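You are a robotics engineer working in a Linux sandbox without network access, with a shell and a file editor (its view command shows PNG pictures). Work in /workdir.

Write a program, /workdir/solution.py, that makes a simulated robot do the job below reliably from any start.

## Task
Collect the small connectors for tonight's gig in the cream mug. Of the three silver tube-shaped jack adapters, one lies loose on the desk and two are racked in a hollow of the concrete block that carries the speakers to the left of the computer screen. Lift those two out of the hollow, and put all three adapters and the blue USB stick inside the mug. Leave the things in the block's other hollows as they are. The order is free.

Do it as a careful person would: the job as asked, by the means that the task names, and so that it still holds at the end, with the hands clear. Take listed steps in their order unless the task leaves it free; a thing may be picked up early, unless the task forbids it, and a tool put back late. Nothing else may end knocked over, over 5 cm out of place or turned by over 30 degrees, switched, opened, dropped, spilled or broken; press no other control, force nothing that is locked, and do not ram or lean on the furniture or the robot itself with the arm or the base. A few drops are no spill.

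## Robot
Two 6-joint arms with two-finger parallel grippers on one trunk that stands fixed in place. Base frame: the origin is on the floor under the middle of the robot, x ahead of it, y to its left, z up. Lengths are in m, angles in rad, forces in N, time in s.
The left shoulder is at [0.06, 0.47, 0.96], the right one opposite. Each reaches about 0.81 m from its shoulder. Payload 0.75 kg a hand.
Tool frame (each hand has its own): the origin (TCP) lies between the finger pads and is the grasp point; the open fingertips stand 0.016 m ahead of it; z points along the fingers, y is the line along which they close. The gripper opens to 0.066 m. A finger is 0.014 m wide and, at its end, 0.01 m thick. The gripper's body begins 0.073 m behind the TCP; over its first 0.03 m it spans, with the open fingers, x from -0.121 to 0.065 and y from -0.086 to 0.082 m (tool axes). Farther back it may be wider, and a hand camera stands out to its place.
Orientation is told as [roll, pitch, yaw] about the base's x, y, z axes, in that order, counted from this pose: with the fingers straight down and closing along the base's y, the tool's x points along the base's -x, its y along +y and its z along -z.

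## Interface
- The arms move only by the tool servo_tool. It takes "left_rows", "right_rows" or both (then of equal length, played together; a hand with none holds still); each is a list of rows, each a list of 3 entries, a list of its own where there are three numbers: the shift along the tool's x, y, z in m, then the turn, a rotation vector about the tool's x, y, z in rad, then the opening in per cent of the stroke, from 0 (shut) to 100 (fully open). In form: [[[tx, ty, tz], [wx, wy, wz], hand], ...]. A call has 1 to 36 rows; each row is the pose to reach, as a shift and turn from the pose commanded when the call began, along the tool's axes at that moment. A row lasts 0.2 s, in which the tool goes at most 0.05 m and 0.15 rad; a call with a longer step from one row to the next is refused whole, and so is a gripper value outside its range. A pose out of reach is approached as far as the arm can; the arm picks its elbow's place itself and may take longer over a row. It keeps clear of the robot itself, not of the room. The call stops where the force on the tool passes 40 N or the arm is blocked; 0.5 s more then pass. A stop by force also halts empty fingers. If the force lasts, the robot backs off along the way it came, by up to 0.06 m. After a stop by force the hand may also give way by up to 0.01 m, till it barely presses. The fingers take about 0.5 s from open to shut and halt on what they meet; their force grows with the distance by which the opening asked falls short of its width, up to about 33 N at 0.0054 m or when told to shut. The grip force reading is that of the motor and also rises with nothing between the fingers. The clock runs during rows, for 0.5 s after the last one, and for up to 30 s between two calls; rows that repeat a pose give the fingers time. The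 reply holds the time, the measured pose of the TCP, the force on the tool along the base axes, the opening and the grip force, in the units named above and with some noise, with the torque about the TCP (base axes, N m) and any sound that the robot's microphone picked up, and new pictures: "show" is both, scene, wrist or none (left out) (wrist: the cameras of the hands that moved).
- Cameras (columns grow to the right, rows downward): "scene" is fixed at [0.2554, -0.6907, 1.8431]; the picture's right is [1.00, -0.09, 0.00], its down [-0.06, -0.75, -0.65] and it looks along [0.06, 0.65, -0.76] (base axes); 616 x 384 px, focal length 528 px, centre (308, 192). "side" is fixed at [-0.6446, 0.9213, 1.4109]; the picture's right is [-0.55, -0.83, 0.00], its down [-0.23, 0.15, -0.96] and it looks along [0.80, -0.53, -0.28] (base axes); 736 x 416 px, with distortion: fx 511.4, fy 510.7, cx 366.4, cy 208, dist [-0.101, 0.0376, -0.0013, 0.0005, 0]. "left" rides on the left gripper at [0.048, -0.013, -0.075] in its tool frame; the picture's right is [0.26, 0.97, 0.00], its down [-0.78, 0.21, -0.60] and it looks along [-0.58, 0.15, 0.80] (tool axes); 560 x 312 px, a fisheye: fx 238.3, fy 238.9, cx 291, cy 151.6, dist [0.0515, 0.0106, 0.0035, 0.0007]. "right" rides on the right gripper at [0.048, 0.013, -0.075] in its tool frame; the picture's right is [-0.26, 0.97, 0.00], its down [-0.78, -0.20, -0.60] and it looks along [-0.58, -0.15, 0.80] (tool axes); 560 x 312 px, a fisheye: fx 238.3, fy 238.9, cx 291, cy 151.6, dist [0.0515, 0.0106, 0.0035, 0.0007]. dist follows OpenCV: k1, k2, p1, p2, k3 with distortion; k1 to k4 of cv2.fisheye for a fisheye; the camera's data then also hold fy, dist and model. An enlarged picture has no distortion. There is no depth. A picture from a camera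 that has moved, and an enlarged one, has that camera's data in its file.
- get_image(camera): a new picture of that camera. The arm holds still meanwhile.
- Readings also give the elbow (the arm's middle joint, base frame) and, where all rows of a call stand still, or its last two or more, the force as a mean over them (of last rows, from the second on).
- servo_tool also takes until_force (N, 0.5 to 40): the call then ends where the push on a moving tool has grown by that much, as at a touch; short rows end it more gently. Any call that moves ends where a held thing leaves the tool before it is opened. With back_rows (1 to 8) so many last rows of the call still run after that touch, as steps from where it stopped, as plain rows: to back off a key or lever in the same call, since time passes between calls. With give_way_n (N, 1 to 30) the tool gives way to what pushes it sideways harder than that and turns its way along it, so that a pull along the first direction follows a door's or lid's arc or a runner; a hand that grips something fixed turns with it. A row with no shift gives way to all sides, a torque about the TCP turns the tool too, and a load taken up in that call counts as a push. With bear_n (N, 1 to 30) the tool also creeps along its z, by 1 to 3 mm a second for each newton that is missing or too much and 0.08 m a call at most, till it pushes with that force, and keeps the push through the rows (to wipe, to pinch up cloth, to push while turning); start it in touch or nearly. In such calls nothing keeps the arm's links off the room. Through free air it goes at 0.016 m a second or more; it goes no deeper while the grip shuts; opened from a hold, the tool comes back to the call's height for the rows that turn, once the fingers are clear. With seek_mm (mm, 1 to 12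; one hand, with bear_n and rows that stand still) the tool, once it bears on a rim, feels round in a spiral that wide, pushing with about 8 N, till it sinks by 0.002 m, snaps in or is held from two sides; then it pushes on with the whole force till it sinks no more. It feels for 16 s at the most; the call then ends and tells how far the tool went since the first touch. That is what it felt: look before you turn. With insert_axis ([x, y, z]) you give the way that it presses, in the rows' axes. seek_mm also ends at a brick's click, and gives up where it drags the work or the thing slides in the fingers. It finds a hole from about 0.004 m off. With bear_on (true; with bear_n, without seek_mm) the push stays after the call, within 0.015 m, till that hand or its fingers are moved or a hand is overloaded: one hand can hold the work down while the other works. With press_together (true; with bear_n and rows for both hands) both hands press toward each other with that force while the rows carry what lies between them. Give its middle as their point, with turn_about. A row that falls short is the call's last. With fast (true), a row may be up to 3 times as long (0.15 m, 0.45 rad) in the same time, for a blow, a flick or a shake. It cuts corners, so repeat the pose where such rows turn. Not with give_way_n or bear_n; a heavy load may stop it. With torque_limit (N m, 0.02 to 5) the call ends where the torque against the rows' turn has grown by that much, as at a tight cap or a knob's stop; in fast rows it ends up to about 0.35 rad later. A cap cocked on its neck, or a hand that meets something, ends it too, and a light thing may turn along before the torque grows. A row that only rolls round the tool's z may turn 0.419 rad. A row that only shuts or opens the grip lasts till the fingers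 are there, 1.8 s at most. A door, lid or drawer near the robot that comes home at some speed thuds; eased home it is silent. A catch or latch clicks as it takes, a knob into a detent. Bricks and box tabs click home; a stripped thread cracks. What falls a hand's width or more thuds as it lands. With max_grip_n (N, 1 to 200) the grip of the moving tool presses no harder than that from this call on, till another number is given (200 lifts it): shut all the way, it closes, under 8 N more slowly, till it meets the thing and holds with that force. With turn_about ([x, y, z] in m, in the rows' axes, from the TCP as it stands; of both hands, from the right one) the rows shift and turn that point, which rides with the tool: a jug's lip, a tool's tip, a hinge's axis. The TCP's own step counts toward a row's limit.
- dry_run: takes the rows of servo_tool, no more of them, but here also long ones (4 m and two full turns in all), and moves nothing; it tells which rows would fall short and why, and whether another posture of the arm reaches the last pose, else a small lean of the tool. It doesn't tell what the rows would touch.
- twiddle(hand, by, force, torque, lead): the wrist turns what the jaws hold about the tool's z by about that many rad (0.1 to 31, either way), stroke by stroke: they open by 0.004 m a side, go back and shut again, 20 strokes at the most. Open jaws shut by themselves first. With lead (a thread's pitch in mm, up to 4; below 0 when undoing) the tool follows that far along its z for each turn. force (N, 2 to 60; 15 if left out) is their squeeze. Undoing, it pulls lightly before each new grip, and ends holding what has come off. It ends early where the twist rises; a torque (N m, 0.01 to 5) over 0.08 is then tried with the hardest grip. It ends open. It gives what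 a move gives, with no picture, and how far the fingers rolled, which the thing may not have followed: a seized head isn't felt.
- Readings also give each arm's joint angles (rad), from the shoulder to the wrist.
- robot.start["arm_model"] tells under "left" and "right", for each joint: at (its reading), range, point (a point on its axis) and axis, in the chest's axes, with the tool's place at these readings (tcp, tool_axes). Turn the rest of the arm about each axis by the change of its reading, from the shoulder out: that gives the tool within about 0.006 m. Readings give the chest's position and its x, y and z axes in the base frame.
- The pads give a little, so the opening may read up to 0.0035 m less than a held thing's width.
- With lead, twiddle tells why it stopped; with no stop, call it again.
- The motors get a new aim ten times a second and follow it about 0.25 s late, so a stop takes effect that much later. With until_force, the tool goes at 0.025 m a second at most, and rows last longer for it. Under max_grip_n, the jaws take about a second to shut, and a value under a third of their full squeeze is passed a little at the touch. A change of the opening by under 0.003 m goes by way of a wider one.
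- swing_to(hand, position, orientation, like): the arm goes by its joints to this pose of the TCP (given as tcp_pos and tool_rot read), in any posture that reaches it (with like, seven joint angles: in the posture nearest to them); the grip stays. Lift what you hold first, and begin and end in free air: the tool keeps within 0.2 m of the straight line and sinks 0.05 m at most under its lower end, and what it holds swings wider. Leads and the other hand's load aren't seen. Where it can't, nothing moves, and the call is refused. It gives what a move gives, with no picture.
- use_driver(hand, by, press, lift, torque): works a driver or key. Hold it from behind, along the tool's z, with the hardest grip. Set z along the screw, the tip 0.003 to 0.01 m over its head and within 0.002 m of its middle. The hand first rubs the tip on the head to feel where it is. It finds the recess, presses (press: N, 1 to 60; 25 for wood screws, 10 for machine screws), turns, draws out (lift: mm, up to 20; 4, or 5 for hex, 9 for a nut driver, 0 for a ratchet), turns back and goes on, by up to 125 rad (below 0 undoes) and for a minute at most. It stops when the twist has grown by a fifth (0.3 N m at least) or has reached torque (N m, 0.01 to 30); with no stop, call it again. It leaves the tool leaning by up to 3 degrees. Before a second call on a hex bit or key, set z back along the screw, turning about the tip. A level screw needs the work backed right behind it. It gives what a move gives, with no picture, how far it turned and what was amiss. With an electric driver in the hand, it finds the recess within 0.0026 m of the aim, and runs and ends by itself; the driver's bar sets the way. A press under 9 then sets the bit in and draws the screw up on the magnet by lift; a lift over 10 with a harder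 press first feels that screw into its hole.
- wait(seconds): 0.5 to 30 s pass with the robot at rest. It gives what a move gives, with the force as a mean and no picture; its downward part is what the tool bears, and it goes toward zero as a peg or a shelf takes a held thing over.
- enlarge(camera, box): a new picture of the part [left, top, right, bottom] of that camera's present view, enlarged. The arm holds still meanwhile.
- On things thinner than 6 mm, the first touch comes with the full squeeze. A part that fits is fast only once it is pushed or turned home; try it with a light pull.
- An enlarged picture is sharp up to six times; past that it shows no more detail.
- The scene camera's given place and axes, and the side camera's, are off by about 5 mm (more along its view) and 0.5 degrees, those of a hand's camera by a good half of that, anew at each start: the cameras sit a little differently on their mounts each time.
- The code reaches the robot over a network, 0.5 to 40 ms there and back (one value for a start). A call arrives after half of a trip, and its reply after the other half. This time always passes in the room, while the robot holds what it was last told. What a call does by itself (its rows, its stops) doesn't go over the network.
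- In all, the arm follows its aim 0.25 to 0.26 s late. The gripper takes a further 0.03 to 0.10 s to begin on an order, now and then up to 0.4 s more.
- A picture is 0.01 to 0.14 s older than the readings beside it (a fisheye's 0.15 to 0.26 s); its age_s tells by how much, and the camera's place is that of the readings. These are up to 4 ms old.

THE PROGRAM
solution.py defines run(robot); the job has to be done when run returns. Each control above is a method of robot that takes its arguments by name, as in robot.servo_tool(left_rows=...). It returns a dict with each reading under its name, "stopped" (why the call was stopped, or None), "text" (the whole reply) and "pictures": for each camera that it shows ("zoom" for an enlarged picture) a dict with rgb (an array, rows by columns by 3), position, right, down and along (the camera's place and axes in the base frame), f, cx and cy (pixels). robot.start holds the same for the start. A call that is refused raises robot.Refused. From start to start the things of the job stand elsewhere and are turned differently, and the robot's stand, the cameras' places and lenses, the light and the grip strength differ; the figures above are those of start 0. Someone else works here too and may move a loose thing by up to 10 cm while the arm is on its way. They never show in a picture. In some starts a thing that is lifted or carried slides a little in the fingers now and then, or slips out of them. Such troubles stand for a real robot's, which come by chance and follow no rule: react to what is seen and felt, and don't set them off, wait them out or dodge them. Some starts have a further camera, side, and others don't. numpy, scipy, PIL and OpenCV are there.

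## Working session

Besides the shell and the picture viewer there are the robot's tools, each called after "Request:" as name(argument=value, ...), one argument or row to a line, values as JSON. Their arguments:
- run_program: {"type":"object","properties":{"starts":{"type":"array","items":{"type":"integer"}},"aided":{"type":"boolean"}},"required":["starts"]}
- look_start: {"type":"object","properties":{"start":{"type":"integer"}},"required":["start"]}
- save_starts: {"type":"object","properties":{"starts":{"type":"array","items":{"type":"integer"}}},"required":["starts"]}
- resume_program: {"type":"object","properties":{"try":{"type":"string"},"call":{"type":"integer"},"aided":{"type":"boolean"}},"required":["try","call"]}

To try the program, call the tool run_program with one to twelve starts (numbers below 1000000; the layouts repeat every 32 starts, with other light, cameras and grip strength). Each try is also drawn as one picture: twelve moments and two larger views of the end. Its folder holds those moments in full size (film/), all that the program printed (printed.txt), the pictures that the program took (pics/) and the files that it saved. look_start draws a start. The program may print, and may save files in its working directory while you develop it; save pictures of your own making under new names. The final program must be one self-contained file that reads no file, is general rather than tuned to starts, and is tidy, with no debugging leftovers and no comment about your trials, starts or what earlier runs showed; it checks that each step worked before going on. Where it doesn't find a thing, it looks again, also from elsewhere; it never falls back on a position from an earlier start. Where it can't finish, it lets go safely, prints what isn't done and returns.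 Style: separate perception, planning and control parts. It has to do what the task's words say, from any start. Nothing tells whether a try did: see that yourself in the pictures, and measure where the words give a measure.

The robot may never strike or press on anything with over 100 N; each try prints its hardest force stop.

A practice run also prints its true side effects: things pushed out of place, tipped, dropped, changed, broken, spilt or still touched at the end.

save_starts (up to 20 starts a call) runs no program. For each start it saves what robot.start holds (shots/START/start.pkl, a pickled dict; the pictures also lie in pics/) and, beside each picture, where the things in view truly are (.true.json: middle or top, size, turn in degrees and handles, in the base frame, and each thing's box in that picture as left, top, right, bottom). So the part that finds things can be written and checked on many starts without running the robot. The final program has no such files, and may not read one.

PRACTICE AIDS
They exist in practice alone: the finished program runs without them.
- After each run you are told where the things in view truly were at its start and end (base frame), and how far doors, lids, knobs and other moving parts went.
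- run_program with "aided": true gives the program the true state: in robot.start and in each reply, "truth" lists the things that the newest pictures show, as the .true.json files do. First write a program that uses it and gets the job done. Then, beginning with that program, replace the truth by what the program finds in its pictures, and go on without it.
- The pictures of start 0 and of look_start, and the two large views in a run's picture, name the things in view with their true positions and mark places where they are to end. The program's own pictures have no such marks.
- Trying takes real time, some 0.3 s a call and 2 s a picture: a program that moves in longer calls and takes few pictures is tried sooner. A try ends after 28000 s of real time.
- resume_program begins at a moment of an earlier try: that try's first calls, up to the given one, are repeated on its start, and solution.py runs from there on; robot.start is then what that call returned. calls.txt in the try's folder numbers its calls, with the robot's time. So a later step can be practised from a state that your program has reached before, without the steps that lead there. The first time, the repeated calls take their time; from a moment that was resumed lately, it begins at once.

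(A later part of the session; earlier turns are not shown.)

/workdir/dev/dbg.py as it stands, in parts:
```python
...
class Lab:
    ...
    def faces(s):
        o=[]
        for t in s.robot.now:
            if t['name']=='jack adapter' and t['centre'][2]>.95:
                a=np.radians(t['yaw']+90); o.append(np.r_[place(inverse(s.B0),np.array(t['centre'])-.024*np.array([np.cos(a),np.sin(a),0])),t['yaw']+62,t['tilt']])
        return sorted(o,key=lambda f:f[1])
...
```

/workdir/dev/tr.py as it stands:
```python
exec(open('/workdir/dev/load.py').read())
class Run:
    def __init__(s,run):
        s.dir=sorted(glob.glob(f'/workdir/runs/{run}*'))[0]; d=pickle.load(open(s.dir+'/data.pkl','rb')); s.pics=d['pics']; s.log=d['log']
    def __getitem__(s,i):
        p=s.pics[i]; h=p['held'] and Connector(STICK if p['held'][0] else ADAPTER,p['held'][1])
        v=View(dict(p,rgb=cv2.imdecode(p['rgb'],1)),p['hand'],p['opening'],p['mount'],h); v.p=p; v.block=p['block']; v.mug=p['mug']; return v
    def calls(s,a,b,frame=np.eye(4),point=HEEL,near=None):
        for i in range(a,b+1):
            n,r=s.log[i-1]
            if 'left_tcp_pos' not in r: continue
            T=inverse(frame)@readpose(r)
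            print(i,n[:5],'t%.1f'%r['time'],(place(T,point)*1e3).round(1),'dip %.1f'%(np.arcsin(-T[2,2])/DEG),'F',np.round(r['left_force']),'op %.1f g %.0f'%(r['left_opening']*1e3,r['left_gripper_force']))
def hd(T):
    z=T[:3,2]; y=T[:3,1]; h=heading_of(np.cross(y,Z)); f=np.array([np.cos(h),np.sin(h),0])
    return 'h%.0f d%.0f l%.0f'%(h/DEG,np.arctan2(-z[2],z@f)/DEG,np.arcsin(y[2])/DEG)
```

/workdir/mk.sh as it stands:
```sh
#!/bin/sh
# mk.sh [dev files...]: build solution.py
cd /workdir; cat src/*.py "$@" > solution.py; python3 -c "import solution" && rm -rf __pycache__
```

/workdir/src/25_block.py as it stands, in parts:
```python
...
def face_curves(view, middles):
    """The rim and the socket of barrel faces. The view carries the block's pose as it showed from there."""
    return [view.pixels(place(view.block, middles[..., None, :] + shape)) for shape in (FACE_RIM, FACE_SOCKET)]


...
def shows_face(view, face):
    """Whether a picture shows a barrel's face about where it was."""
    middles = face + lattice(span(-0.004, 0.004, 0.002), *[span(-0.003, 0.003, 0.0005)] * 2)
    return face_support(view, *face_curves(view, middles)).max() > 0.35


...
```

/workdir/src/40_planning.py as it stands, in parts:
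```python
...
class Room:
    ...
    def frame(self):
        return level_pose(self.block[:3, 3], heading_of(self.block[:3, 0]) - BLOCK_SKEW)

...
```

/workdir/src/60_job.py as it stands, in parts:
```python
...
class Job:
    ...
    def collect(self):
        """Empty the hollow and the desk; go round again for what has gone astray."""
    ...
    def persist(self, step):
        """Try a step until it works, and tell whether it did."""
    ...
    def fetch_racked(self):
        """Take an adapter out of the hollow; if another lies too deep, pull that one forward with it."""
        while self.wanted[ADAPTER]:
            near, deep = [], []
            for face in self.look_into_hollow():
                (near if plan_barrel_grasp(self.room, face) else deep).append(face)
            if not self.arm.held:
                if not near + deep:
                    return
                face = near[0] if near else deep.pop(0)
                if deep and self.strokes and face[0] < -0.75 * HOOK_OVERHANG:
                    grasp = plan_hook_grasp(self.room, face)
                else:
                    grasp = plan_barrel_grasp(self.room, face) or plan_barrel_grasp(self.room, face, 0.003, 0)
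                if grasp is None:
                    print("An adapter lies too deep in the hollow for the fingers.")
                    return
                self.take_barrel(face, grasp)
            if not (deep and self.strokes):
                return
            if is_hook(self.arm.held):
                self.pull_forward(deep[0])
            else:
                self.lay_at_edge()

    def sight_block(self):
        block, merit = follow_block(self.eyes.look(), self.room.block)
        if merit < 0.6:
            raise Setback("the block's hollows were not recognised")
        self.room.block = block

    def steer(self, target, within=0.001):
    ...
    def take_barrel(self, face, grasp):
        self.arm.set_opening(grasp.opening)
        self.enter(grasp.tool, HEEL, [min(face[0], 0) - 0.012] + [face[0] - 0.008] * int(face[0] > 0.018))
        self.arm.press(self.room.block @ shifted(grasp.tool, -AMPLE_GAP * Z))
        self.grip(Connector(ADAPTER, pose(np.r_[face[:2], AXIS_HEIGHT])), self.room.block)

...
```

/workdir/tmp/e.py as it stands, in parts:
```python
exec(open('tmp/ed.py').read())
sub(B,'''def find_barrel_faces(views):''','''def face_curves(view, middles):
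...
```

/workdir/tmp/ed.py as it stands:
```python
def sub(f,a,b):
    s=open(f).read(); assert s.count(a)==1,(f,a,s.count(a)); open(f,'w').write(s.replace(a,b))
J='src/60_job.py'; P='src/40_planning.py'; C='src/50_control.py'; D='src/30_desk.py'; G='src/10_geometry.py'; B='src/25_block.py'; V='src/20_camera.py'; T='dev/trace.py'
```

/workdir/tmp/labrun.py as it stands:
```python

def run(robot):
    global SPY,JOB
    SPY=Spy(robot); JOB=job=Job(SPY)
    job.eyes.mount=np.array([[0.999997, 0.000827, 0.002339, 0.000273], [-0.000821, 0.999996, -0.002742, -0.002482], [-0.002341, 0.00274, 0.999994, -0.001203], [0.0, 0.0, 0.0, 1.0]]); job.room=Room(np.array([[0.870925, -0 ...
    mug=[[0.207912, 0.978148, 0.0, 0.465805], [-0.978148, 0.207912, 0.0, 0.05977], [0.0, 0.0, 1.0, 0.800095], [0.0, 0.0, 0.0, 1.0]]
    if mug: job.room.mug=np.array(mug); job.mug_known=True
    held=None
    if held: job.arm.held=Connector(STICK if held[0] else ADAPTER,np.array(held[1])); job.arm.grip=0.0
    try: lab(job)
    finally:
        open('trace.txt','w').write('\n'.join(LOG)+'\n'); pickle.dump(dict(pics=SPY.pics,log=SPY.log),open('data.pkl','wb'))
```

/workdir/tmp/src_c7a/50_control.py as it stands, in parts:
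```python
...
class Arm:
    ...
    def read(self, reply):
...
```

```bash
cd /workdir && cat src/50_control.py src/20_camera.py; cat dev/trace.py dev/mklab.py
```

```text
# =============================================================================
# Control
# =============================================================================

ROW_TIME = 0.2
EMPTY = 0.003       # shut fingers that read less than this hold nothing


class Arm:
    """One arm, steered by its joints so that their sag and friction can be made up for.

    A driven joint stops short of its command by its sag and by its friction band.
    Both come from a model of the load, with a part that is learnt while moving.
    """

    SETTLED = np.array([0.0012, 0.0015, 0.002, 0.004, 0.003, 0.006])
    MOST_LEARNT = np.array([0.02, 0.008])

    def __init__(self, robot, side):
        self.robot, self.side = robot, side
        self.learnt = np.zeros((6, 2))
        self.doubt = np.tile(np.diag([0.005, 0.002]) ** 2, (6, 1, 1))
        self.held = None
        self.read(robot.start)
        self.grip = 100.0 * min(self.opening / STROKE, 1.0)
        self.synchronise()

    def read(self, reply):
        angles = reply[self.side + "_tool_rot"]
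        self.tool = pose(reply[self.side + "_tcp_pos"], Rotation.from_euler("xyz", angles).as_matrix() @ FINGERS_DOWN)
        self.joint_readings = reply[self.side + "_joint angles"]
        self.joints = joint_angles(self.tool, self.side)
        if self.joints is None:
            self.joints = np.delete(self.joint_readings, 2)
        self.opening = reply[self.side + "_opening"]

    def hand(self):
        """Points of the hand and of what it holds, in the tool frame."""
        return np.vstack([hand_points(self.opening)] + ([self.held.points()] if self.held else []))

    def synchronise(self):
        """Command the pose that the hand has, so that the command is known exactly."""
        self.driven = np.zeros(6)
        self.command = self.command_for(self.joints, 0)
        angles = Rotation.from_matrix(self.command[:3, :3] @ FINGERS_DOWN).as_euler("xyz")
        with contextlib.suppress(self.robot.Refused):
            self.read(self.robot.swing_to(hand=self.side, position=self.command[:3, 3].tolist(),
                                          orientation=angles.tolist(), like=list(self.joint_readings)))

    def command_for(self, joints, driven):
        """The pose to command so that joints driven one way (or 0: at rest) come to these angles."""
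        _, wrist, tool = arm_points(joints, self.side)
        lever = np.hypot(*((wrist + tool[:3, 3]) / 2 - SHOULDER[self.side])[:2])
        sag = self.learnt[:, 0] + [0, 0.008 - 0.068 * lever, -0.006, 0, 0, 0]
        band = self.learnt[:, 1] + [0.002, 0.003 + 0.033 * lever, 0.006, 0.003, 0.003, 0.002]
        return tool_pose(joints + sag + driven * band, self.side)

    def learn(self, short, distance):
        """Update each driven joint's sag and band from how far it fell short (a Kalman step)."""
        self.doubt[:, 0, 0] += (0.0005 + 0.015 * min(distance, 0.5)) ** 2
        for joint in np.flatnonzero(self.driven):
            effect = np.array([1, self.driven[joint]])
            gain = self.doubt[joint] @ effect / (effect @ self.doubt[joint] @ effect + 0.002 ** 2)
            self.learnt[joint] = np.clip(self.learnt[joint] + gain * short[joint], -self.MOST_LEARNT, self.MOST_LEARNT)
            self.doubt[joint] += np.diag([0, 0.0003 ** 2]) - np.outer(gain, effect @ self.doubt[joint])

    def send(self, commands):
        """Play tool poses as rows."""
        for first in range(0, len(commands), 36):
            part = commands[first:first + 36]
            steps = [inverse(self.command) @ command for command in part]
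            rows = [[step[:3, 3].tolist(), turn_vector(step[:3, :3]).tolist(), self.grip] for step in steps]
            reply = self.robot.servo_tool(**{self.side + "_rows": rows})
            self.command = part[-1]
            self.read(reply)
            halted = reply["stopped"] or "out of reach" in reply["text"]
            if halted:
                self.synchronise()
            if self.held and self.opening < EMPTY:
                lost, self.held = self.held, None
                raise Setback(f"the {lost.shape.name} has slipped out of the fingers")
            if halted:
                raise Setback(reply["stopped"] or "a pose is out of reach")

    def follow(self, path, free=True):
        """Drive through joint angles.

        A free move, one without a touch, is learnt from and ends with the joints eased
        into the middle of their friction bands, where they do not creep.
        """
        start = reached = self.joints
        commands = [self.command]
        for joints in path:
            change = joints - reached
            self.driven = np.where(np.abs(change) > self.SETTLED, np.sign(change), self.driven)
            if len(commands) == 1:
                commands.append(self.command_for(start, self.driven))
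            reached = np.where(change * self.driven > 0, joints, reached)
            commands.append(self.command_for(reached, self.driven))
        commands += [commands[-1]] * 2
        if free:
            commands.append(self.command_for(reached, 0))
        self.send(in_rows(commands))
        if free:
            self.learn(reached - self.joints, np.abs(reached - start).max())
            self.driven = np.zeros(6)

    def settle(self, target, within):
        """Correct what is left of a move, unless something is in the way."""
        goal, learnt, misses = self.solve(target), self.learnt.copy(), []
        for _ in range(4):
            miss = inverse(self.tool) @ target
            misses.append(max(np.linalg.norm(place(miss, TIP) - TIP), np.linalg.norm(turn_vector(miss[:3, :3])) / 20))
            if misses[-1] < within:
                return
            if len(misses) > 2 and misses[-1] > 0.7 * misses[-3]:
                self.learnt = learnt
                return
            self.follow([goal])

    def solve(self, target):
        joints = joint_angles(target, self.side)
        if joints is None or (joints < JOINT_LOW).any() or (joints > JOINT_HIGH).any():
            raise Setback("a pose is out of reach")
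        return joints

    def travel(self, target, room=None):
        """Go to a pose by the joints, round the room's obstacles if they are known."""
        goal = self.solve(target)
        self.follow((plan_route(room, self.joints, goal, self.hand()) if room else joint_line(self.joints, goal))[1:])
        self.settle(target, 0.005)

    def move(self, target, speed=0.05, within=0.0008):
        """Go to a pose in a straight line."""
        self.follow(self.line_to(target, speed))
        self.settle(target, within)

    def press(self, target, speed=0.015):
        """Go towards a pose in a straight line, as far as the soft joints push."""
        self.follow(self.line_to(target, speed), free=False)

    def line_to(self, target, speed):
        path = np.array([self.solve(step) for step in straight_line(self.tool, target, speed * ROW_TIME)])
        if np.abs(np.diff(path, axis=0, prepend=[self.joints])).max() > 0.8:
            raise Setback("the wrist would have to flip")
        return path

    def touch_down(self, farthest):
        """Go on along the fingers in small steps until the hand is held up; gives the level of the touch."""
        start, hand = self.tool, self.hand()
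        level = lowest(start, hand)
        for depth in np.arange(0.003, farthest, 0.003):
            goal, before = backed(start, depth / start[2, 2]), level
            self.press(goal)
            level = lowest(self.tool, hand)
            if level - lowest(goal, hand) > 0.0035 and before - level < 0.0012:
                return level
        raise Setback("the fingers did not meet the desk")

    def set_opening(self, opening):
        self.grip = float(np.clip(100 * opening / STROKE, 0, 100))
        self.send([self.command] * 3)

    def feels_something(self):
        """Shut the fingers and tell whether something is between them."""
        self.set_opening(0)
        return self.opening > EMPTY

    def release(self, opening):
        self.held = None
        self.set_opening(opening)


def in_rows(poses):
    """The poses after the first, with more between them where a step is too long for one row."""
    return [step for start, end in zip(poses, poses[1:]) for step in straight_line(start, end, 0.045, 0.14)]


class Eyes:
    """The camera on the working hand."""

    def __init__(self, robot, arm):
        self.robot, self.arm = robot, arm
        self.mount = np.eye(4)
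        self.wide = None

    def view_of(self, picture):
        return View(picture, self.arm.tool, self.arm.opening, self.mount, self.arm.held)

    def look(self):
        self.wide = self.view_of(self.robot.get_image(camera="left")["pictures"]["left"])
        return self.wide

    def look_closely(self, points):
        """An enlarged picture round these points."""
        size = self.wide.size
        pixels = self.wide.pixels(place(self.wide.hand @ inverse(self.arm.tool), points))
        half = np.clip(np.ptp(pixels, axis=0).max() / 2, size[0] / 12, size.min() / 2)
        middle = np.clip((pixels.min(0) + pixels.max(0)) / 2, half, size - half)
        box = [int(edge) for edge in np.r_[middle - half, middle + half]]
        return self.view_of(self.robot.enlarge(camera="left", box=box)["pictures"]["zoom"])


# =============================================================================
# Perception
# =============================================================================

class View:
    """A picture of the hand camera, with the hand's pose, its opening and what it holds."""

    def __init__(self, picture, hand=None, opening=None, mount=np.eye(4), held=None):
        self.rgb = np.asarray(picture["rgb"], np.float32)
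        self.smooth = cv2.GaussianBlur(self.rgb, (0, 0), 0.7)
        axes = np.column_stack([picture[name] for name in ("right", "down", "along")])
        self.camera = pose(picture["position"], axes) @ mount
        self.focal = np.array([picture["f"], picture.get("fy", picture["f"])])
        self.centre = np.array([picture["cx"], picture["cy"]]) - 0.5
        self.model, self.dist = picture.get("model"), picture.get("dist")
        self.size = np.array(self.rgb.shape[1::-1])
        self.hand, self.opening, self.held = hand, opening, held

    def pixels(self, points):
        x, y, z = np.moveaxis((points - self.camera[:3, 3]) @ self.camera[:3, :3], -1, 0)
        if self.model == "fisheye":
            radius = np.hypot(x, y) + 1e-12
            angle = np.minimum(np.arctan2(radius, z), 1.5)
            scale = angle * np.polyval(np.r_[self.dist[::-1], 1], angle ** 2) / radius
            a, b = x * scale, y * scale
        else:
            a, b = x / np.maximum(z, 1e-4), y / np.maximum(z, 1e-4)
            if self.model == "radial":
                k1, k2, p1, p2, k3 = self.dist
                r2 = np.minimum(a * a + b * b, 1.5)
                scale = np.polyval([k3, k2, k1, 1], r2)
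                a, b = (a * scale + 2 * p1 * a * b + p2 * (r2 + 2 * a * a),
                        b * scale + 2 * p2 * a * b + p1 * (r2 + 2 * b * b))
        return np.stack([a, b], -1) * self.focal + self.centre

    def colours(self, pixels, image=None):
        flat = pixels.reshape(-1, pixels.shape[-2], 2).astype(np.float32)
        image = self.smooth if image is None else image
        values = [cv2.remap(image, part, None, cv2.INTER_LINEAR, borderMode=cv2.BORDER_REPLICATE)
                  for part in np.array_split(flat, len(flat) // 30000 + 1)]
        return np.concatenate(values).reshape(pixels.shape[:-1] + image.shape[2:])

    def inside(self, pixels):
        fits = ((pixels > 2) & (pixels < self.size - 3)).all(-1)
        if self.model == "fisheye":
            fits &= np.linalg.norm((pixels - self.centre) / self.focal, axis=-1) < 1.12
        return fits

    def finger_mask(self):
        mask = np.zeros(self.rgb.shape[:2], np.uint8)
        parts = [self.held.points()] if self.held else []
        for finger in (1, -1):
            points = finger_hull(self.opening, finger)
            parts += [points[points[:, 2] > -0.04], points[points[:, 2] < -0.03]]
        for part in parts:
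            corners = np.clip(self.pixels(place(self.hand, part)), -3e4, 3e4).astype(np.int32)
            cv2.fillConvexPoly(mask, cv2.convexHull(corners), 255)
        return cv2.dilate(mask, np.ones((5, 5), np.uint8))

    def shows(self, pixels):
        """Which pixels are in the picture and not behind the fingers."""
        return self.inside(pixels) & (self.colours(pixels, self.finger_mask) == 0)


def normals_of(curves):
    tangent = unit(np.concatenate([np.gradient(curve, axis=-2) for curve in curves], -2) + 1e-12)
    return np.stack([tangent[..., 1], -tangent[..., 0]], -1)


def colour_step(before, after):
    """The strength of an edge of any colour, from 0 to 1."""
    change = np.linalg.norm(after - before, axis=-1)
    return change / (change + 12 + 0.1 * np.linalg.norm(after + before, axis=-1))


def rising_step(before, after):
    """The strength of an edge from dark to bright, from 0 to 1."""
    change = np.maximum((after - before).sum(-1), 0)
    return change / (change + 20 + 0.1 * (after + before).sum(-1))


def find_edges(view, curves, reach, step, masked):
    """The strongest edge across each point of the curves: place, normal and weight."""
    points, normals = np.vstack(curves), normals_of(curves)
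    offsets = np.arange(-reach - 1, reach + 1.01, 0.25)
    profile = view.colours(points[:, None] + offsets[:, None] * normals[:, None])
    before, after, offsets = profile[:, :-8], profile[:, 8:], offsets[4:-4]
    strength = step(before, after)
    change = np.linalg.norm(after - before, axis=-1) * (strength > 0)
    peaks = np.zeros_like(change, bool)
    peaks[:, 1:-1] = (change[:, 1:-1] >= change[:, :-2]) & (change[:, 1:-1] > change[:, 2:])
    merit = peaks * strength * (1 - 0.4 * (offsets / reach) ** 2)
    found = points + offsets[merit.argmax(1), None] * normals
    seen = view.shows(found) if masked else view.inside(found)
    return found, normals, np.minimum(merit.max(1) / 0.4, 1) * seen, seen


def fit_outline(views, outline, spread, reaches, step=colour_step, start=None, masked=True):
    """Fit parameters so that outline(view, parameters), curves in pixels, lies on edges.

    spread is how far each parameter is expected to be from zero; reaches are the
    search distances of the rounds, as angles. Gives the parameters and the share of
    the visible outline that lies on an edge.
    """
    spread = np.asarray(spread, float)
    values = np.zeros(len(spread)) if start is None else np.array(start, float)

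    def points_at(parameters):
        return np.vstack([curve for view in views for curve in outline(view, parameters)])

    for reach in reaches:
        parts = [find_edges(view, outline(view, values), max(1.5, reach * view.focal[0]), step, masked)
                 for view in views]
        found, normals, weight, seen = (np.concatenate(column) for column in zip(*parts))
        slack = np.concatenate([np.full(len(part[0]), max(0.5, reach * view.focal[0] / 3))
                                for view, part in zip(views, parts)])
        here = points_at(values)
        miss = ((found - here) * normals).sum(1) / slack
        slope = np.column_stack([((points_at(values + 1e-3 * change) - here) * normals).sum(1) * 1e3 / slack
                                 for change in np.diag(spread)])
        move = np.zeros(len(spread))
        for _ in range(6):
            trust = 0.25 * weight / (1 + (miss - slope @ move) ** 2) ** 2
            move = np.linalg.solve((slope.T * trust) @ slope + np.eye(len(spread)),
                                   slope.T @ (trust * miss) - values / spread)
        values = values + move * spread
    agrees = weight * (np.abs(miss - slope @ move) < 1.5)
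    return values, agrees.sum() / max(seen.sum(), 0.25 * len(seen))


def edge_support(view, curves, gap=1.0, step=colour_step, masked=True):
    """The mean edge strength along curves, which may hold many guesses at once."""
    points, normals = np.concatenate(curves, -2), normals_of(curves)
    seen = view.shows(points) if masked else view.inside(points)
    strength = step(view.colours(points - gap * normals), view.colours(points + gap * normals))
    return (strength * seen).sum(-1) / np.maximum(seen.sum(-1), 0.6 * seen.shape[-1])


# --- the hand camera's mount -------------------------------------------------

def finger_outline(opening):
    """The edges of the fingers that the hand camera sees against the background."""
    curves = []
    for finger in (1, -1):
        curves.append(finger_edge(span(0.002, 0.04, 0.002), opening, finger, True, True))
        if opening > 0.015:
            curves.append(finger_edge(span(0.002, 0.05, 0.002), opening, finger, False, False))
        if opening > 0.03 or finger > 0:
            corners = [finger_edge([0], opening, finger, side, False)[0] for side in (True, False)]
            curves.append(np.linspace(*corners, 8)[1:-1])
    return curves


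def find_mount(views):
    """How the hand camera really sits, from the fingers: a correction and its merit."""
    def outline(view, change):
        undo = view.camera @ inverse(nudge(change)) @ inverse(view.camera)
        play = change[6] * (view.opening - STROKE / 2) / STROKE + change[7]
        return [view.pixels(place(undo @ view.hand, curve)) for curve in finger_outline(view.opening + play)]

    shifts = lattice(*[span(-0.009, 0.009, 0.001)] * 3)
    support = sum(edge_support(view, [view.pixels(place(view.hand, curve) - (shifts @ view.camera[:3, :3].T)[:, None])
                                      for curve in finger_outline(view.opening)], 0.006 * view.focal[0], masked=False)
                  for view in views)
    best = shifts[np.argmax(support)]
    change, merit = fit_outline(views, outline, [0.004] * 3 + [0.005] * 3 + [0.0005] * 2,
                                (0.02, 0.012, 0.012, 0.008, 0.006, 0.006), start=np.r_[best, np.zeros(5)], masked=False)
    return nudge(change), merit


import pickle,time as _time
np.set_printoptions(precision=3,suppress=True,linewidth=170)
def six(T): return np.r_[T[:3,3]*1e3,turn_vector(T[:3,:3])/DEG].round(1)
LOG=[]; CAP=480
def say(*a): LOG.append(('%d '%len(SPY.log))+' '.join(map(str,a)))
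class Spy:
    def __init__(s,robot):
        s.r=robot; s.start=robot.start; s.Refused=robot.Refused; s.pics=[]; s.log=[]; s.rd=robot.start; s.now=robot.start.get('truth',[])
    def __getattr__(s,name):
        f=getattr(s.r,name)
        def g(**k):
            if len(s.log)>CAP: raise SystemExit('cap')
            r=f(**k); rest={a:b for a,b in r.items() if a not in('pictures','text')}
            if 'truth' in rest: s.now=rest['truth']=[t for t in rest['truth'] if t['name'] in('jack adapter','usb stick','mug')]
            s.log.append((name,rest))
            if "left_tcp_pos" in rest: s.rd=rest
            if r.get('stopped'): say('STOP',r['stopped'],r['text'][:0])
            if 'sound' in r['text'] or 'hear' in r['text']: say('SOUND',[l for l in r['text'].split('\n') if 'sound' in l or 'hear' in l])
            for c,p in (r.get('pictures') or {}).items():
                s.pics.append(dict(p,rgb=cv2.imencode('.png',np.asarray(p['rgb']))[1],call=len(s.log),truth=s.now,hand=JOB.arm.tool,opening=JOB.arm.opening,mount=JOB.eyes.mount,
                   held=JOB.arm.held and (JOB.arm.held.shape.blue,JOB.arm.held.pose),block=JOB.room and JOB.room.block,mug=JOB.room and JOB.room.mug,tag=STACK[-1] if STACK else ''))
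            return r
        return g
STACK=[]
def _wrap(name,show):
    f=globals()[name]
    def g(*a,**k):
        t=_time.process_time(); r=f(*a,**k); say(' ',name,'p%d'%(len(SPY.pics)-1),show(r,*a),'%.1fs'%(_time.process_time()-t)); return r
    globals()[name]=g
def mm(p): return (np.asarray(p)*1e3).round(1)
def hd(T):
    z=T[:3,2]; y=T[:3,1]; h=heading_of(np.cross(y,Z)); f=np.array([np.cos(h),np.sin(h),0])
    return 'h%.0f d%.0f l%.0f'%(h/DEG,np.arctan2(-z[2],z@f)/DEG,np.arcsin(y[2])/DEG)
def truth(): return ' '.join('%s%s y%d t%d'%(t['name'][0],mm(t['centre']).round().astype(int),t['yaw'],t['tilt']) for t in SPY.now if t['name'] in('jack adapter','usb stick','mug'))
_wrap('find_mount',lambda r,*a:(six(r[0]),round(r[1],2)))
_wrap('find_block',lambda r,*a:(six(r[0]) if r[0] is not None else None,round(r[1],2)))
_wrap('find_mug',lambda r,*a:(mm(r[0][:3,3]) if r[0] is not None else None,round(float(r[1]),2)))
_wrap('with_handle',lambda r,*a:'%.0f'%(heading_of(r[:3,0])/DEG))
_wrap('find_barrel_faces',lambda r,*a:' '.join('%.2f%s'%(m,mm(p)) for m,p in r)+' '+truth())
_wrap('find_again',lambda r,*a:'%.2f%s h%.0f'%(r[0],mm(r[1].middle()),heading_of(r[1].pose[:3,0])/DEG) if r[1] else None)
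_fc=find_connectors
_wrap('find_connectors',lambda r,*a:' '.join('%.2f%s h%.0f'%(m,mm(c.middle()),heading_of(c.pose[:3,0])/DEG) for m,c in r if m>.15))
_wrap('plan_desk_grasp',lambda r,*a:'%s tip %s op %.0f gap %.0f'%(hd(r.tool),mm(place(r.tool,TIP)),r.opening*1e3,r.gap*1e3))
_wrap('plan_barrel_grasp',lambda r,*a:r and '%s heel %s op %.0f gap %.1f'%(hd(r.tool),mm(place(r.tool,HEEL)),r.opening*1e3,r.gap*1e3))
_wrap('plan_hook_stroke',lambda r,room,held,*a:r and [(hd(T),mm(place(T,held.at(.046)))) for T in r])
_wrap('plan_release',lambda r,room,hand,held,*a:'%s mid %s'%(hd(r),mm(place(r,held.middle()))))
_fc2=find_connectors
def find_connectors(*a,**k): return (_fc if len(a)>5 else _fc2)(*a,**k)
def _method(cls,name,show=None):
    f=getattr(cls,name)
    def g(self,*a,**k):
        if not show: say(name,*[x.name for x in a if isinstance(x,Shape)]); STACK.append(name)
        try: r=f(self,*a,**k)
        except Exception as e:
            if not hasattr(e,'said'): e.said=1; say('EXC in',name,repr(e))
            raise
        finally:
            if not show: STACK.pop()
        if show: say(' ',name,'p%d'%(len(SPY.pics)-1),show(self,r,*a))
        return r
    setattr(cls,name,g)
for _n in('calibrate','locate_block','fetch_racked','fetch_loose','deliver','take_barrel','lay_at_edge','pull_forward','search','look_into_hollow','put_down'): _method(Job,_n)
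_method(Job,'steer',lambda s,r,T,*a:'heel %s miss %s F %s'%(mm(place(s.in_block_frame(),HEEL)),mm(place(s.in_block_frame(),HEEL)-place(T,HEEL)),np.round(SPY.rd['left_force'])))
_method(Job,'grip',lambda s,r,*a:'op %.1f held %s %s'%(s.arm.opening*1e3,six(s.arm.held.pose),truth()))
_method(Job,'sight_mug',lambda s,r,*a:'mug %s held mid %s %s'%(mm(s.room.mug[:3,3]),mm(place(s.arm.tool,s.arm.held.middle())-s.room.mug[:3,3]),truth()))
_method(Arm,'touch_down',lambda s,r,*a:'%.1f F %s'%(r*1e3,np.round(SPY.rd['left_force'])))
def run(robot):
    global SPY,JOB
    SPY=Spy(robot); JOB=Job(SPY)
    try: JOB.run()
    finally:
        open('trace.txt','w').write('\n'.join(LOG)+'\n'); pickle.dump(dict(pics=SPY.pics,log=SPY.log),open('data.pkl','wb'))
        print('calls',len(SPY.log),'pics',len(SPY.pics),'cpu',round(_time.process_time()))
# mklab.py RUN PIC script.py : builds solution.py that restores the state of that picture and runs lab(job)
import sys,os
exec(open('/workdir/dev/tr.py').read())
R=Run(sys.argv[1]); p=R.pics[int(sys.argv[2])]
L=lambda a:None if a is None else np.round(a,6).tolist()
s=f'''
def run(robot):
    global SPY,JOB
    SPY=Spy(robot); JOB=job=Job(SPY)
    job.eyes.mount=np.array({L(p['mount'])}); job.room=Room(np.array({L(p['block'])}))
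    mug={L(p['mug'])}
    if mug: job.room.mug=np.array(mug); job.mug_known=True
    held={(bool(p['held'][0]),L(p['held'][1])) if p['held'] else None}
    if held: job.arm.held=Connector(STICK if held[0] else ADAPTER,np.array(held[1])); job.arm.grip=0.0
    try: lab(job)
    finally:
        open('trace.txt','w').write('\\n'.join(LOG)+'\\n'); pickle.dump(dict(pics=SPY.pics,log=SPY.log),open('data.pkl','wb'))
'''
open('/workdir/tmp/labrun.py','w').write(s)
os.system(f'/workdir/mk.sh dev/trace.py {sys.argv[3]} tmp/labrun.py')
print('picture was call',p['call'],R.dir)
```

```bash
cd /workdir && python3 - <<'E'
exec(open('tmp/ed.py').read())
sub(J,"face = near[0] if near else deep.pop(0)","face = (near or deep).pop(0)")
sub(J,"""                self.take_barrel(face, grasp)
""","""                self.take_barrel(face, grasp)
                if not all(shows_face(self.eyes.wide, other) for other in near):
                    continue
""")
sub(J,"        self.room.block = block\n","        self.room.block = self.eyes.wide.block = block\n")
sub(V,"        self.hand, self.opening, self.held = hand, opening, held\n","        self.hand, self.opening, self.held = hand, opening, held\n        self.block = None       # the block's pose as it showed from here\n")
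sub(B,'"""The rim and the socket of barrel faces. The view carries the block\'s pose as it showed from there."""','"""The rim and the socket of barrel faces with these middles in the block\'s frame."""')
E
dev/t.sh 037_start185 0 110 200 | head -60; cat dev/t.sh; ls runs/037_start185; sed -n 40,70p runs/037_start185/calls.txt | cut -c1-120
```

```text
3 calibrate
10 find_mount p2 ([1.9, -0. , -3. , 0.2, 0.1, 0.1]), (0.86)) 1.6s
10 locate_block
13 find_block p3 ([688.9, 277.7, 990.7, -1.1, -0.6, 30.5]), (0.94)) 6.4s
17 find_mug p4 ([628. , -70.5, 794.7]), 0.21) 2.0s
19 find_mug p5 ([517.7, -138.9, 822.5]), 0.26) 1.7s
22 find_mug p6 ([483.3, 115.8, 799.4]), 0.1) 1.9s
25 find_mug p7 ([480.5, 195.9, 836.3]), 0.16) 2.1s
28 find_mug p8 ([486.1, -66.8, 799.6]), 0.68) 2.1s
30 find_mug p9 ([486.3, -65.9, 799.7]), 0.64) 1.2s
30 with_handle p9 105 0.0s
30 fetch_racked
30 look_into_hollow
42 find_barrel_faces p16 0.70[1.9 19.4 6.9] 0.61[4.7 -18.9 6.2] 0.29[121.5 -0.5 5.9] j[692 283 1000] y-58 t90 m[480 -60 847] y102 t0 j[714 250 1000] y-60 t90 j[524 130 806] y-90 t90 u[596 70 804] y-90
42 plan_barrel_grasp p16 h-2 d9 l0 heel [16.7 -18.9 3.8] op 20 gap 2.5 0.7s
42 plan_barrel_grasp p16 h0 d18 l0 heel [13.9 18.4 3.8] op 20 gap 2.8 0.9s
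42 plan_barrel_grasp p16 h-2 d9 l0 heel [16.7 -18.9 3.8] op 20 gap 2.5 0.7s
42 take_barrel
51 steer p18 heel [-11.3 -15.7 13. ] miss [0.7 0.3 1.2] F [0. -1. -2.]
63 steer p21 heel [16.8 -19.1 12.9] miss [0. -0.2 1.1] F [-4. 2. -2.]
65 grip p21 op 12.2 held [4.4 -0. 3.2 -0.2 -98.9 -0.2] j[746 305 1000] y-62 t90 m[480 -60 847] y102 t0 j[715 250 1000] y-63 t91 j[524 130 806] y-90 t90 u[596 70 804] y-90 t90
65 deliver
69 plan_release p21 h-52 d50 l0 mid [5.5 -6.9 75.9] 0.5s
71 find_mug p22 ([482.4, -66.2, 801.1]), 0.61) 0.6s
71 sight_mug p22 mug [482.4 -66.2 801.1] held mid [-9.8 17. 159.3] j[746 305 1000] y-62 t90 m[480 -60 847] y102 t0 j[469 -57 963] y-143 t130 j[524 130 806] y-90 t90 u[596 70 804] y-90 t90
75 find_mug p23 ([484.4, -68.1, 800. ]), 0.65) 0.5s
75 sight_mug p23 mug [484.4 -68.1 800. ] held mid [4.5 -5.7 126.3] j[746 305 1000] y-62 t90 m[480 -60 847] y102 t0 j[486 -81 929] y-143 t129 j[524 130 806] y-90 t90 u[596 70 804] y-90 t90
79 SOUND ['heard: thud']
81 fetch_racked
81 look_into_hollow
95 find_barrel_faces p30 0.75[61.3 15.4 5.8] 0.30[57.4 10.1 7.2] 0.26[121.7 31.3 5.9] j[746 305 1000] y-62 t90 m[480 -60 847] y102 t0 j[481 -93 813] y-96 t95 j[524 130 806] y-90 t90 u[596 70 804] y-90
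95 plan_barrel_grasp p30 None 1.0s
95 plan_barrel_grasp p30 None 0.8s
95 plan_barrel_grasp p30 None 1.1s
95 fetch_loose jack adapter
95 search jack adapter
101 find_mug p31 ([433.4, 20.6, 817.7]), 0.11) 0.8s
101 find_connectors p31 0.62[518.4 139.2 804.7] h0 0.18[693.9 206.7 804.7] h90 4.7s
102 find_connectors p32 0.59[514.4 138.2 804.7] h0 2.2s
102 plan_desk_grasp p32 h180 d105 l0 tip [11. -0. -3.8] op 30 gap 47 0.1s
104 find_again p33 0.66[521. 140. 804.7] h3 1.0s
104 find_mug p33 ([494.5, -66. , 801.2]), 0.65) 0.7s
107 find_again p34 0.63[524.5 138.6 804.7] h2 0.9s
110 find_again p35 0.60[524.5 137.2 804.7] h3 0.9s
#!/bin/sh
# t.sh RUN_START from to: trace lines, shortened
sed -e 's/STOP stopped in \(row [0-9]*\).*limit at \([0-9]*\) N.*/STOP \1 \2N/' -e "s/Setback('stopped in.*/stop/" -e 's/array(//g; s/np.float64//g; s/  */ /g; s/\[ /[/g' $(ls -d /workdir/runs/$1 /workdir/runs/$1* 2>/dev/null | head -1)/trace.txt | awk -v a=${2:-0} -v b=${3:-99999} '$1>=a && $1<=b' | cut -c1-${4:-150}
calls.txt
data.pkl
film
film.png
pics
printed.txt
solution.py
trace.txt
40 88.7 s servo_tool
41 88.7 s get_image
42 88.9 s enlarge
43 96.0 s servo_tool
44 99.5 s servo_tool
45 101.0 s servo_tool
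46 102.6 s servo_tool
47 102.6 s get_image
48 104.3 s servo_tool
49 105.8 s servo_tool
50 107.4 s servo_tool
51 107.4 s get_image
52 110.2 s servo_tool
53 111.7 s servo_tool
54 113.3 s servo_tool
55 113.4 s get_image
56 115.1 s servo_tool
57 116.6 s servo_tool
58 118.4 s servo_tool
59 118.4 s get_image
60 120.1 s servo_tool
61 121.6 s servo_tool
62 123.2 s servo_tool
63 123.2 s get_image
64 125.5 s servo_tool
65 126.8 s servo_tool
66 128.4 s servo_tool
67 129.9 s servo_tool
68 131.5 s servo_tool
69 133.6 s servo_tool
70 139.5 s servo_tool
```

```bash
cd /workdir && cat > tmp/lab.py <<'E'
def lab(job):
    job.collect()
    job.persist(job.stand_clear)
E
python3 dev/mklab.py 037_start185 9 tmp/lab.py
```

```text
picture was call 30 /workdir/runs/037_start185
```

Request:
resume_program(
  try="037_start185",
  call=30,
  aided=true,
)

```text
start 185: the program ran to its end; ended at 541 s after 270 calls; force stops 0; side effects: none; picture: runs/038_start185/film.png
truly, at the start (base frame, m): jack adapter middle [0.692, 0.283, 1.0], turned -58.0 degrees; mug middle [0.48, -0.06, 0.847], turned 102.0 degrees; jack adapter middle [0.714, 0.25, 1.0], turned -60.0 degrees; jack adapter middle [0.524, 0.13, 0.806], turned -90.0 degrees; usb stick middle [0.596, 0.07, 0.804], turned -90.0 degrees; ctrl key middle [0.49, -0.289, 0.807], slid to -0.0 (shut 0.0, open 0.002); fn key middle [0.489, -0.313, 0.807], slid to -0.0 (shut 0.0, open 0.002); shift key middle [0.508, -0.299, 0.809], slid to -0.0 (shut 0.0, open 0.002); alt key middle [0.489, -0.336, 0.807], slid to -0.0 (shut 0.0, open 0.002); caps key middle [0.526, -0.295, 0.81], slid to -0.0 (shut 0.0, open 0.002); z key middle [0.507, -0.329, 0.809], slid to -0.0 (shut 0.0, open 0.002); a key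 middle [0.525, -0.321, 0.81], slid to -0.0 (shut 0.0, open 0.002); tab key middle [0.544, -0.293, 0.812], slid to -0.0 (shut 0.0, open 0.002); x key middle [0.506, -0.348, 0.809], slid to -0.0 (shut 0.0, open 0.002); piano b 2 key middle [0.441, -0.191, 0.73], turned to -0.0 degrees (shut 0.0, open 3.0); piano a 2 key middle [0.442, -0.167, 0.73], turned to -0.0 degrees (shut 0.0, open 3.0)
truly, at the end (base frame, m): jack adapter middle [0.484, -0.066, 0.813], turned 60.0 degrees; mug middle [0.48, -0.06, 0.847], turned 102.0 degrees; jack adapter middle [0.475, -0.091, 0.813], turned 51.0 degrees; jack adapter middle [0.474, -0.076, 0.813], turned 56.0 degrees; usb stick middle [0.486, -0.087, 0.831], turned 25.0 degrees; recorder new button middle [0.61, 0.296, 0.875], slid to -0.0 (shut 0.0, open 0.002); recorder power button middle [0.606, 0.314, 0.875], slid to -0.0 (shut 0.0, open 0.002); recorder check button middle [0.614, 0.278, 0.875], slid to -0.0 (shut 0.0, open 0.002); recorder play button middle [0.618, 0.26, 0.875], slid to -0.0 (shut 0.0, open 0.002); recorder record button middle [0.622, 0.242, 0.875], slid to -0.0 (shut 0.0, open 0.002); portable recorder middle [0.638, 0.283, 0.848], turned -78.0 degrees; left key middle [0.483, -0.561, 0.807], slid to -0.0 (shut 0.0, open 0.002); pocket tuner middle [0.761, 0.176, 1.013], turned -59.0 degrees; ctrl key middle [0.483, -0.529, 0.807], slid to -0.0 (shut 0.0, open 0.002); right key middle [0.482, -0.599, 0.807], slid to -0.0 (shut 0.0, open 0.002); menu key middle [0.484, -0.499, 0.807], slid to -0.0 (shut 0.0, open 0.002)
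truly, parts that move: ctrl key slides from 0 (shut) to 2 (open) mm: -0 at the start, -0 to -0 on the way, -0 at the end; fn key slides from 0 (shut) to 2 (open) mm: -0 at the start, -0 to -0 on the way, -0 at the end; shift key slides from 0 (shut) to 2 (open) mm: -0 at the start, -0 to -0 on the way, -0 at the end; alt key slides from 0 (shut) to 2 (open) mm: -0 at the start, -0 to -0 on the way, -0 at the end; caps key slides from 0 (shut) to 2 (open) mm: -0 at the start, -0 to -0 on the way, -0 at the end; z key slides from 0 (shut) to 2 (open) mm: -0 at the start, -0 to -0 on the way, -0 at the end; a key slides from 0 (shut) to 2 (open) mm: -0 at the start, -0 to -0 on the way, -0 at the end; tab key slides from 0 (shut) to 2 (open) mm: -0 at the start, -0 to -0 on the way, -0 at the end
A jack adapter is in the mug.
A jack adapter is in the mug.
A jack adapter is in the mug.
A USB stick is in the mug.
```

```bash
cd /workdir && dev/t.sh 038_start185 0 175 190 | grep -v plan_barrel
```

```text
1 fetch_racked
1 look_into_hollow
13 find_barrel_faces p6 0.74[1.6 19.4 6.7] 0.71[6.5 -19.5 6.5] 0.30[109.3 -5.8 6.5] j[692 283 1000] y-58 t90 m[480 -60 847] y102 t0 j[714 250 1000] y-60 t90 j[524 130 806] y-90 t90 u[596 70 
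13 take_barrel
23 steer p8 heel [-12.4 -16.8 11.4] miss [-0.4 -1.3 -0.4] F [-3. 3. -2.]
35 steer p11 heel [18.3 -19.2 13.2] miss [-0.2 -0.7 1.4] F [1. -2. -1.]
37 grip p11 op 11.6 held [3.4 0. 3.9 0.1 -95.8 0.1] j[746 305 1000] y-62 t90 m[480 -60 847] y102 t0 j[715 249 1000] y-63 t90 j[524 130 806] y-90 t90 u[596 70 804] y-90 t90
37 look_into_hollow
48 find_barrel_faces p17 0.72[61.4 15.3 6.7] 0.33[63.9 10.9 6. ] 0.26[133.7 -9.8 6.7] j[746 305 1000] y-62 t90 m[480 -60 847] y102 t0 j[640 231 1013] y-62 t104 j[524 130 806] y-90 t90 u[596 
48 lay_at_edge
59 steer p19 heel [1.7 -0.4 5.1] miss [0.5 -0.4 0.4] F [-5. 3. -1.]
61 look_into_hollow
73 find_barrel_faces p25 0.67[-11.1 -0. 7.1] 0.59[61.9 15.4 6.2] 0.30[60.6 20.8 5.9] j[746 305 1000] y-62 t90 m[480 -60 847] y102 t0 j[690 258 1000] y-62 t90 j[524 130 806] y-90 t90 u[596 70
73 take_barrel
83 steer p27 heel [-22.9 1.2 7.4] miss [0.2 1.2 -1.4] F [6. -5. -4.]
87 steer p28 heel [-1.9 0.6 8.9] miss [0.2 0.6 0.1] F [-3. 2. -1.]
89 grip p28 op 12.0 held [-3.1 0. 9.9 -0. -71. -0. ] j[746 305 1000] y-62 t90 m[480 -60 847] y102 t0 j[690 258 1000] y-63 t90 j[524 130 806] y-90 t90 u[596 70 804] y-90 t90
89 pull_forward
89 plan_hook_stroke p28 [('h6 d-3 l0', [88.9, 15.4, 19. ])), ('h6 d-0 l0', [89.9, 15.4, 11.5])), ('h6 d-0 l0', [36. , 15.4, 10.5]))] 1.0s
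95 steer p29 heel [-20.2 9.2 21.9] miss [-0.9 0.8 -0.4] F [4. -4. -2.]
102 steer p31 heel [18.1 12. 23.2] miss [0.5 0.5 0.9] F [-2. 3. -1.]
105 steer p31 heel [52. 12.2 19.1] miss [0.5 0.7 -3.2] F [-3. 2. -2.]
108 look_into_hollow
119 find_barrel_faces p37 0.71[13.8 12.4 6.4] 0.27[68.8 29.1 7. ] 0.27[19. 7.4 6.9] j[705 282 1000] y-59 t90 m[480 -60 847] y102 t0 j[641 233 1004] y-81 t129 j[524 130 806] y-90 t90 u[596 70
119 deliver
122 find_mug p38 ([489.6, -70.3, 802.4]), 0.7) 2.1s
124 find_mug p39 ([483. , -63.8, 801.5]), 0.74) 0.9s
124 with_handle p39 105 0.0s
124 plan_release p39 h-52 d50 l0 mid [5.8 -7.3 69. ] 0.5s
126 find_mug p40 ([480.6, -65.2, 800.8]), 0.66) 0.5s
126 sight_mug p40 mug [480.6 -65.2 800.8] held mid [-11. 17.7 171.5] j[705 282 1000] y-59 t90 m[480 -60 847] y102 t0 j[465 -53 975] y-170 t158 j[524 130 806] y-90 t90 u[596 70 804] y-90 t90
128 find_mug p41 ([483.9, -67.2, 800.1]), 0.69) 0.5s
128 sight_mug p41 mug [483.9 -67.2 800.1] held mid [2.1 -4.1 129.6] j[705 282 1000] y-59 t90 m[480 -60 847] y102 t0 j[482 -77 932] y-170 t158 j[524 130 806] y-90 t90 u[596 70 804] y-90 t90
135 fetch_racked
135 look_into_hollow
148 find_barrel_faces p48 0.76[14.3 12.4 6.4] 0.28[121. -3.4 7. ] 0.27[135.1 4.7 7.1] j[705 282 1000] y-59 t90 m[480 -60 847] y102 t0 j[476 -87 813] y46 t90 j[524 130 806] y-90 t90 u[596 70 
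148 take_barrel
155 steer p50 heel [-12. 9.9 10.9] miss [-0. 0.5 -0.9] F [-10. 7. -3.]
158 steer p51 heel [27. 13.9 12.6] miss [0.7 1.5 0.8] F [-3. 3. -3.]
160 grip p51 op 12.0 held [4.4 -0. 3.3 -0.2 -105. -0.2] j[706 281 1000] y-62 t90 m[480 -60 847] y102 t0 j[476 -87 813] y46 t90 j[524 130 806] y-90 t90 u[596 70 804] y-90 t90
160 deliver
164 plan_release p51 h-37 d50 l0 mid [5.1 -3.8 80.6] 0.4s
166 find_mug p52 ([485.6, -66.4, 802.3]), 0.71) 0.4s
166 sight_mug p52 mug [485.6 -66.4 802.3] held mid [-20.5 15.4 160.2] j[458 -58 964] y-113 t122 m[480 -60 847] y102 t0 j[476 -87 813] y46 t90 j[524 130 806] y-90 t90 u[596 70 804] y-90 t90
169 find_mug p53 ([486.6, -67.8, 800.8]), 0.65) 0.7s
169 sight_mug p53 mug [486.6 -67.8 800.8] held mid [4.4 -2.5 123. ] j[484 -76 924] y-112 t124 m[480 -60 847] y102 t0 j[476 -87 813] y46 t90 j[524 130 806] y-90 t90 u[596 70 804] y-90 t90
175 SOUND ['heard: thud']
```

```bash
cd /workdir
./mk.sh dev/trace.py; cat dev/events.py
```

```text
"""events.py RUN...: moves of the things while not held, setbacks, max true state at the end"""
import sys,glob,pickle,numpy as np,re
for pat in sys.argv[1:]:
  for d in sorted(glob.glob('/workdir/runs/'+pat+'*')):
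    try: log=pickle.load(open(d+'/data.pkl','rb'))['log']
    except Exception as e: print(d,e); continue
    tr=open(d+'/trace.txt').read().split('\n'); ev=[]; prev=None
    for i,(n,r) in enumerate(log):
        if 'truth' not in r: continue
        now=[(t['name'][0],np.array(t['centre'])) for t in r['truth']]
        if prev:
            for k,c in now:
                old=[p for q,p in prev if q==k]
                gone=[p for p in old if not any(q==k and np.linalg.norm(p-x)<.004 for q,x in now)]
                if old and min(np.linalg.norm(c-p) for p in old)>.006 and gone:
                    p=min(gone,key=lambda p:np.linalg.norm(c-p))
                    if abs(c[2]-p[2])<.003 and (c[2]<.808 or k=='m' or abs(c[2]-1)<.001): ev.append('%d:%s%s>%s'%(i+1,k,(p*1e3).astype(int)[:2],((c-p)*1e3).round().astype(int)[:2]))
        prev=now if not prev else now+[(q,p) for q,p in prev if q!='j' and not any(q==k for k,_ in now)]
    mug=[c for k,c in prev if k=='m'][0]
    last=[r['truth'] for n,r in log if 'truth' in r and sum(t['name']!='mug' for t in r['truth'])==4]
    ok=last and ''.join(t['name'][0] if np.linalg.norm(np.array(t['centre'])[:2]-mug[:2])<.05 and .809<t['centre'][2]<.9 else '!' for t in last[-1] if t['name']!='mug')
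    print(d.split('/')[-1],'in:',ok,'moves:',*ev,'|',*[re.sub(r"EXC in (\w+) Setback\('(the )?",'',l)[:45] for l in tr if 'EXC' in l or 'STOP' in l or 'SOUND' in l])
```

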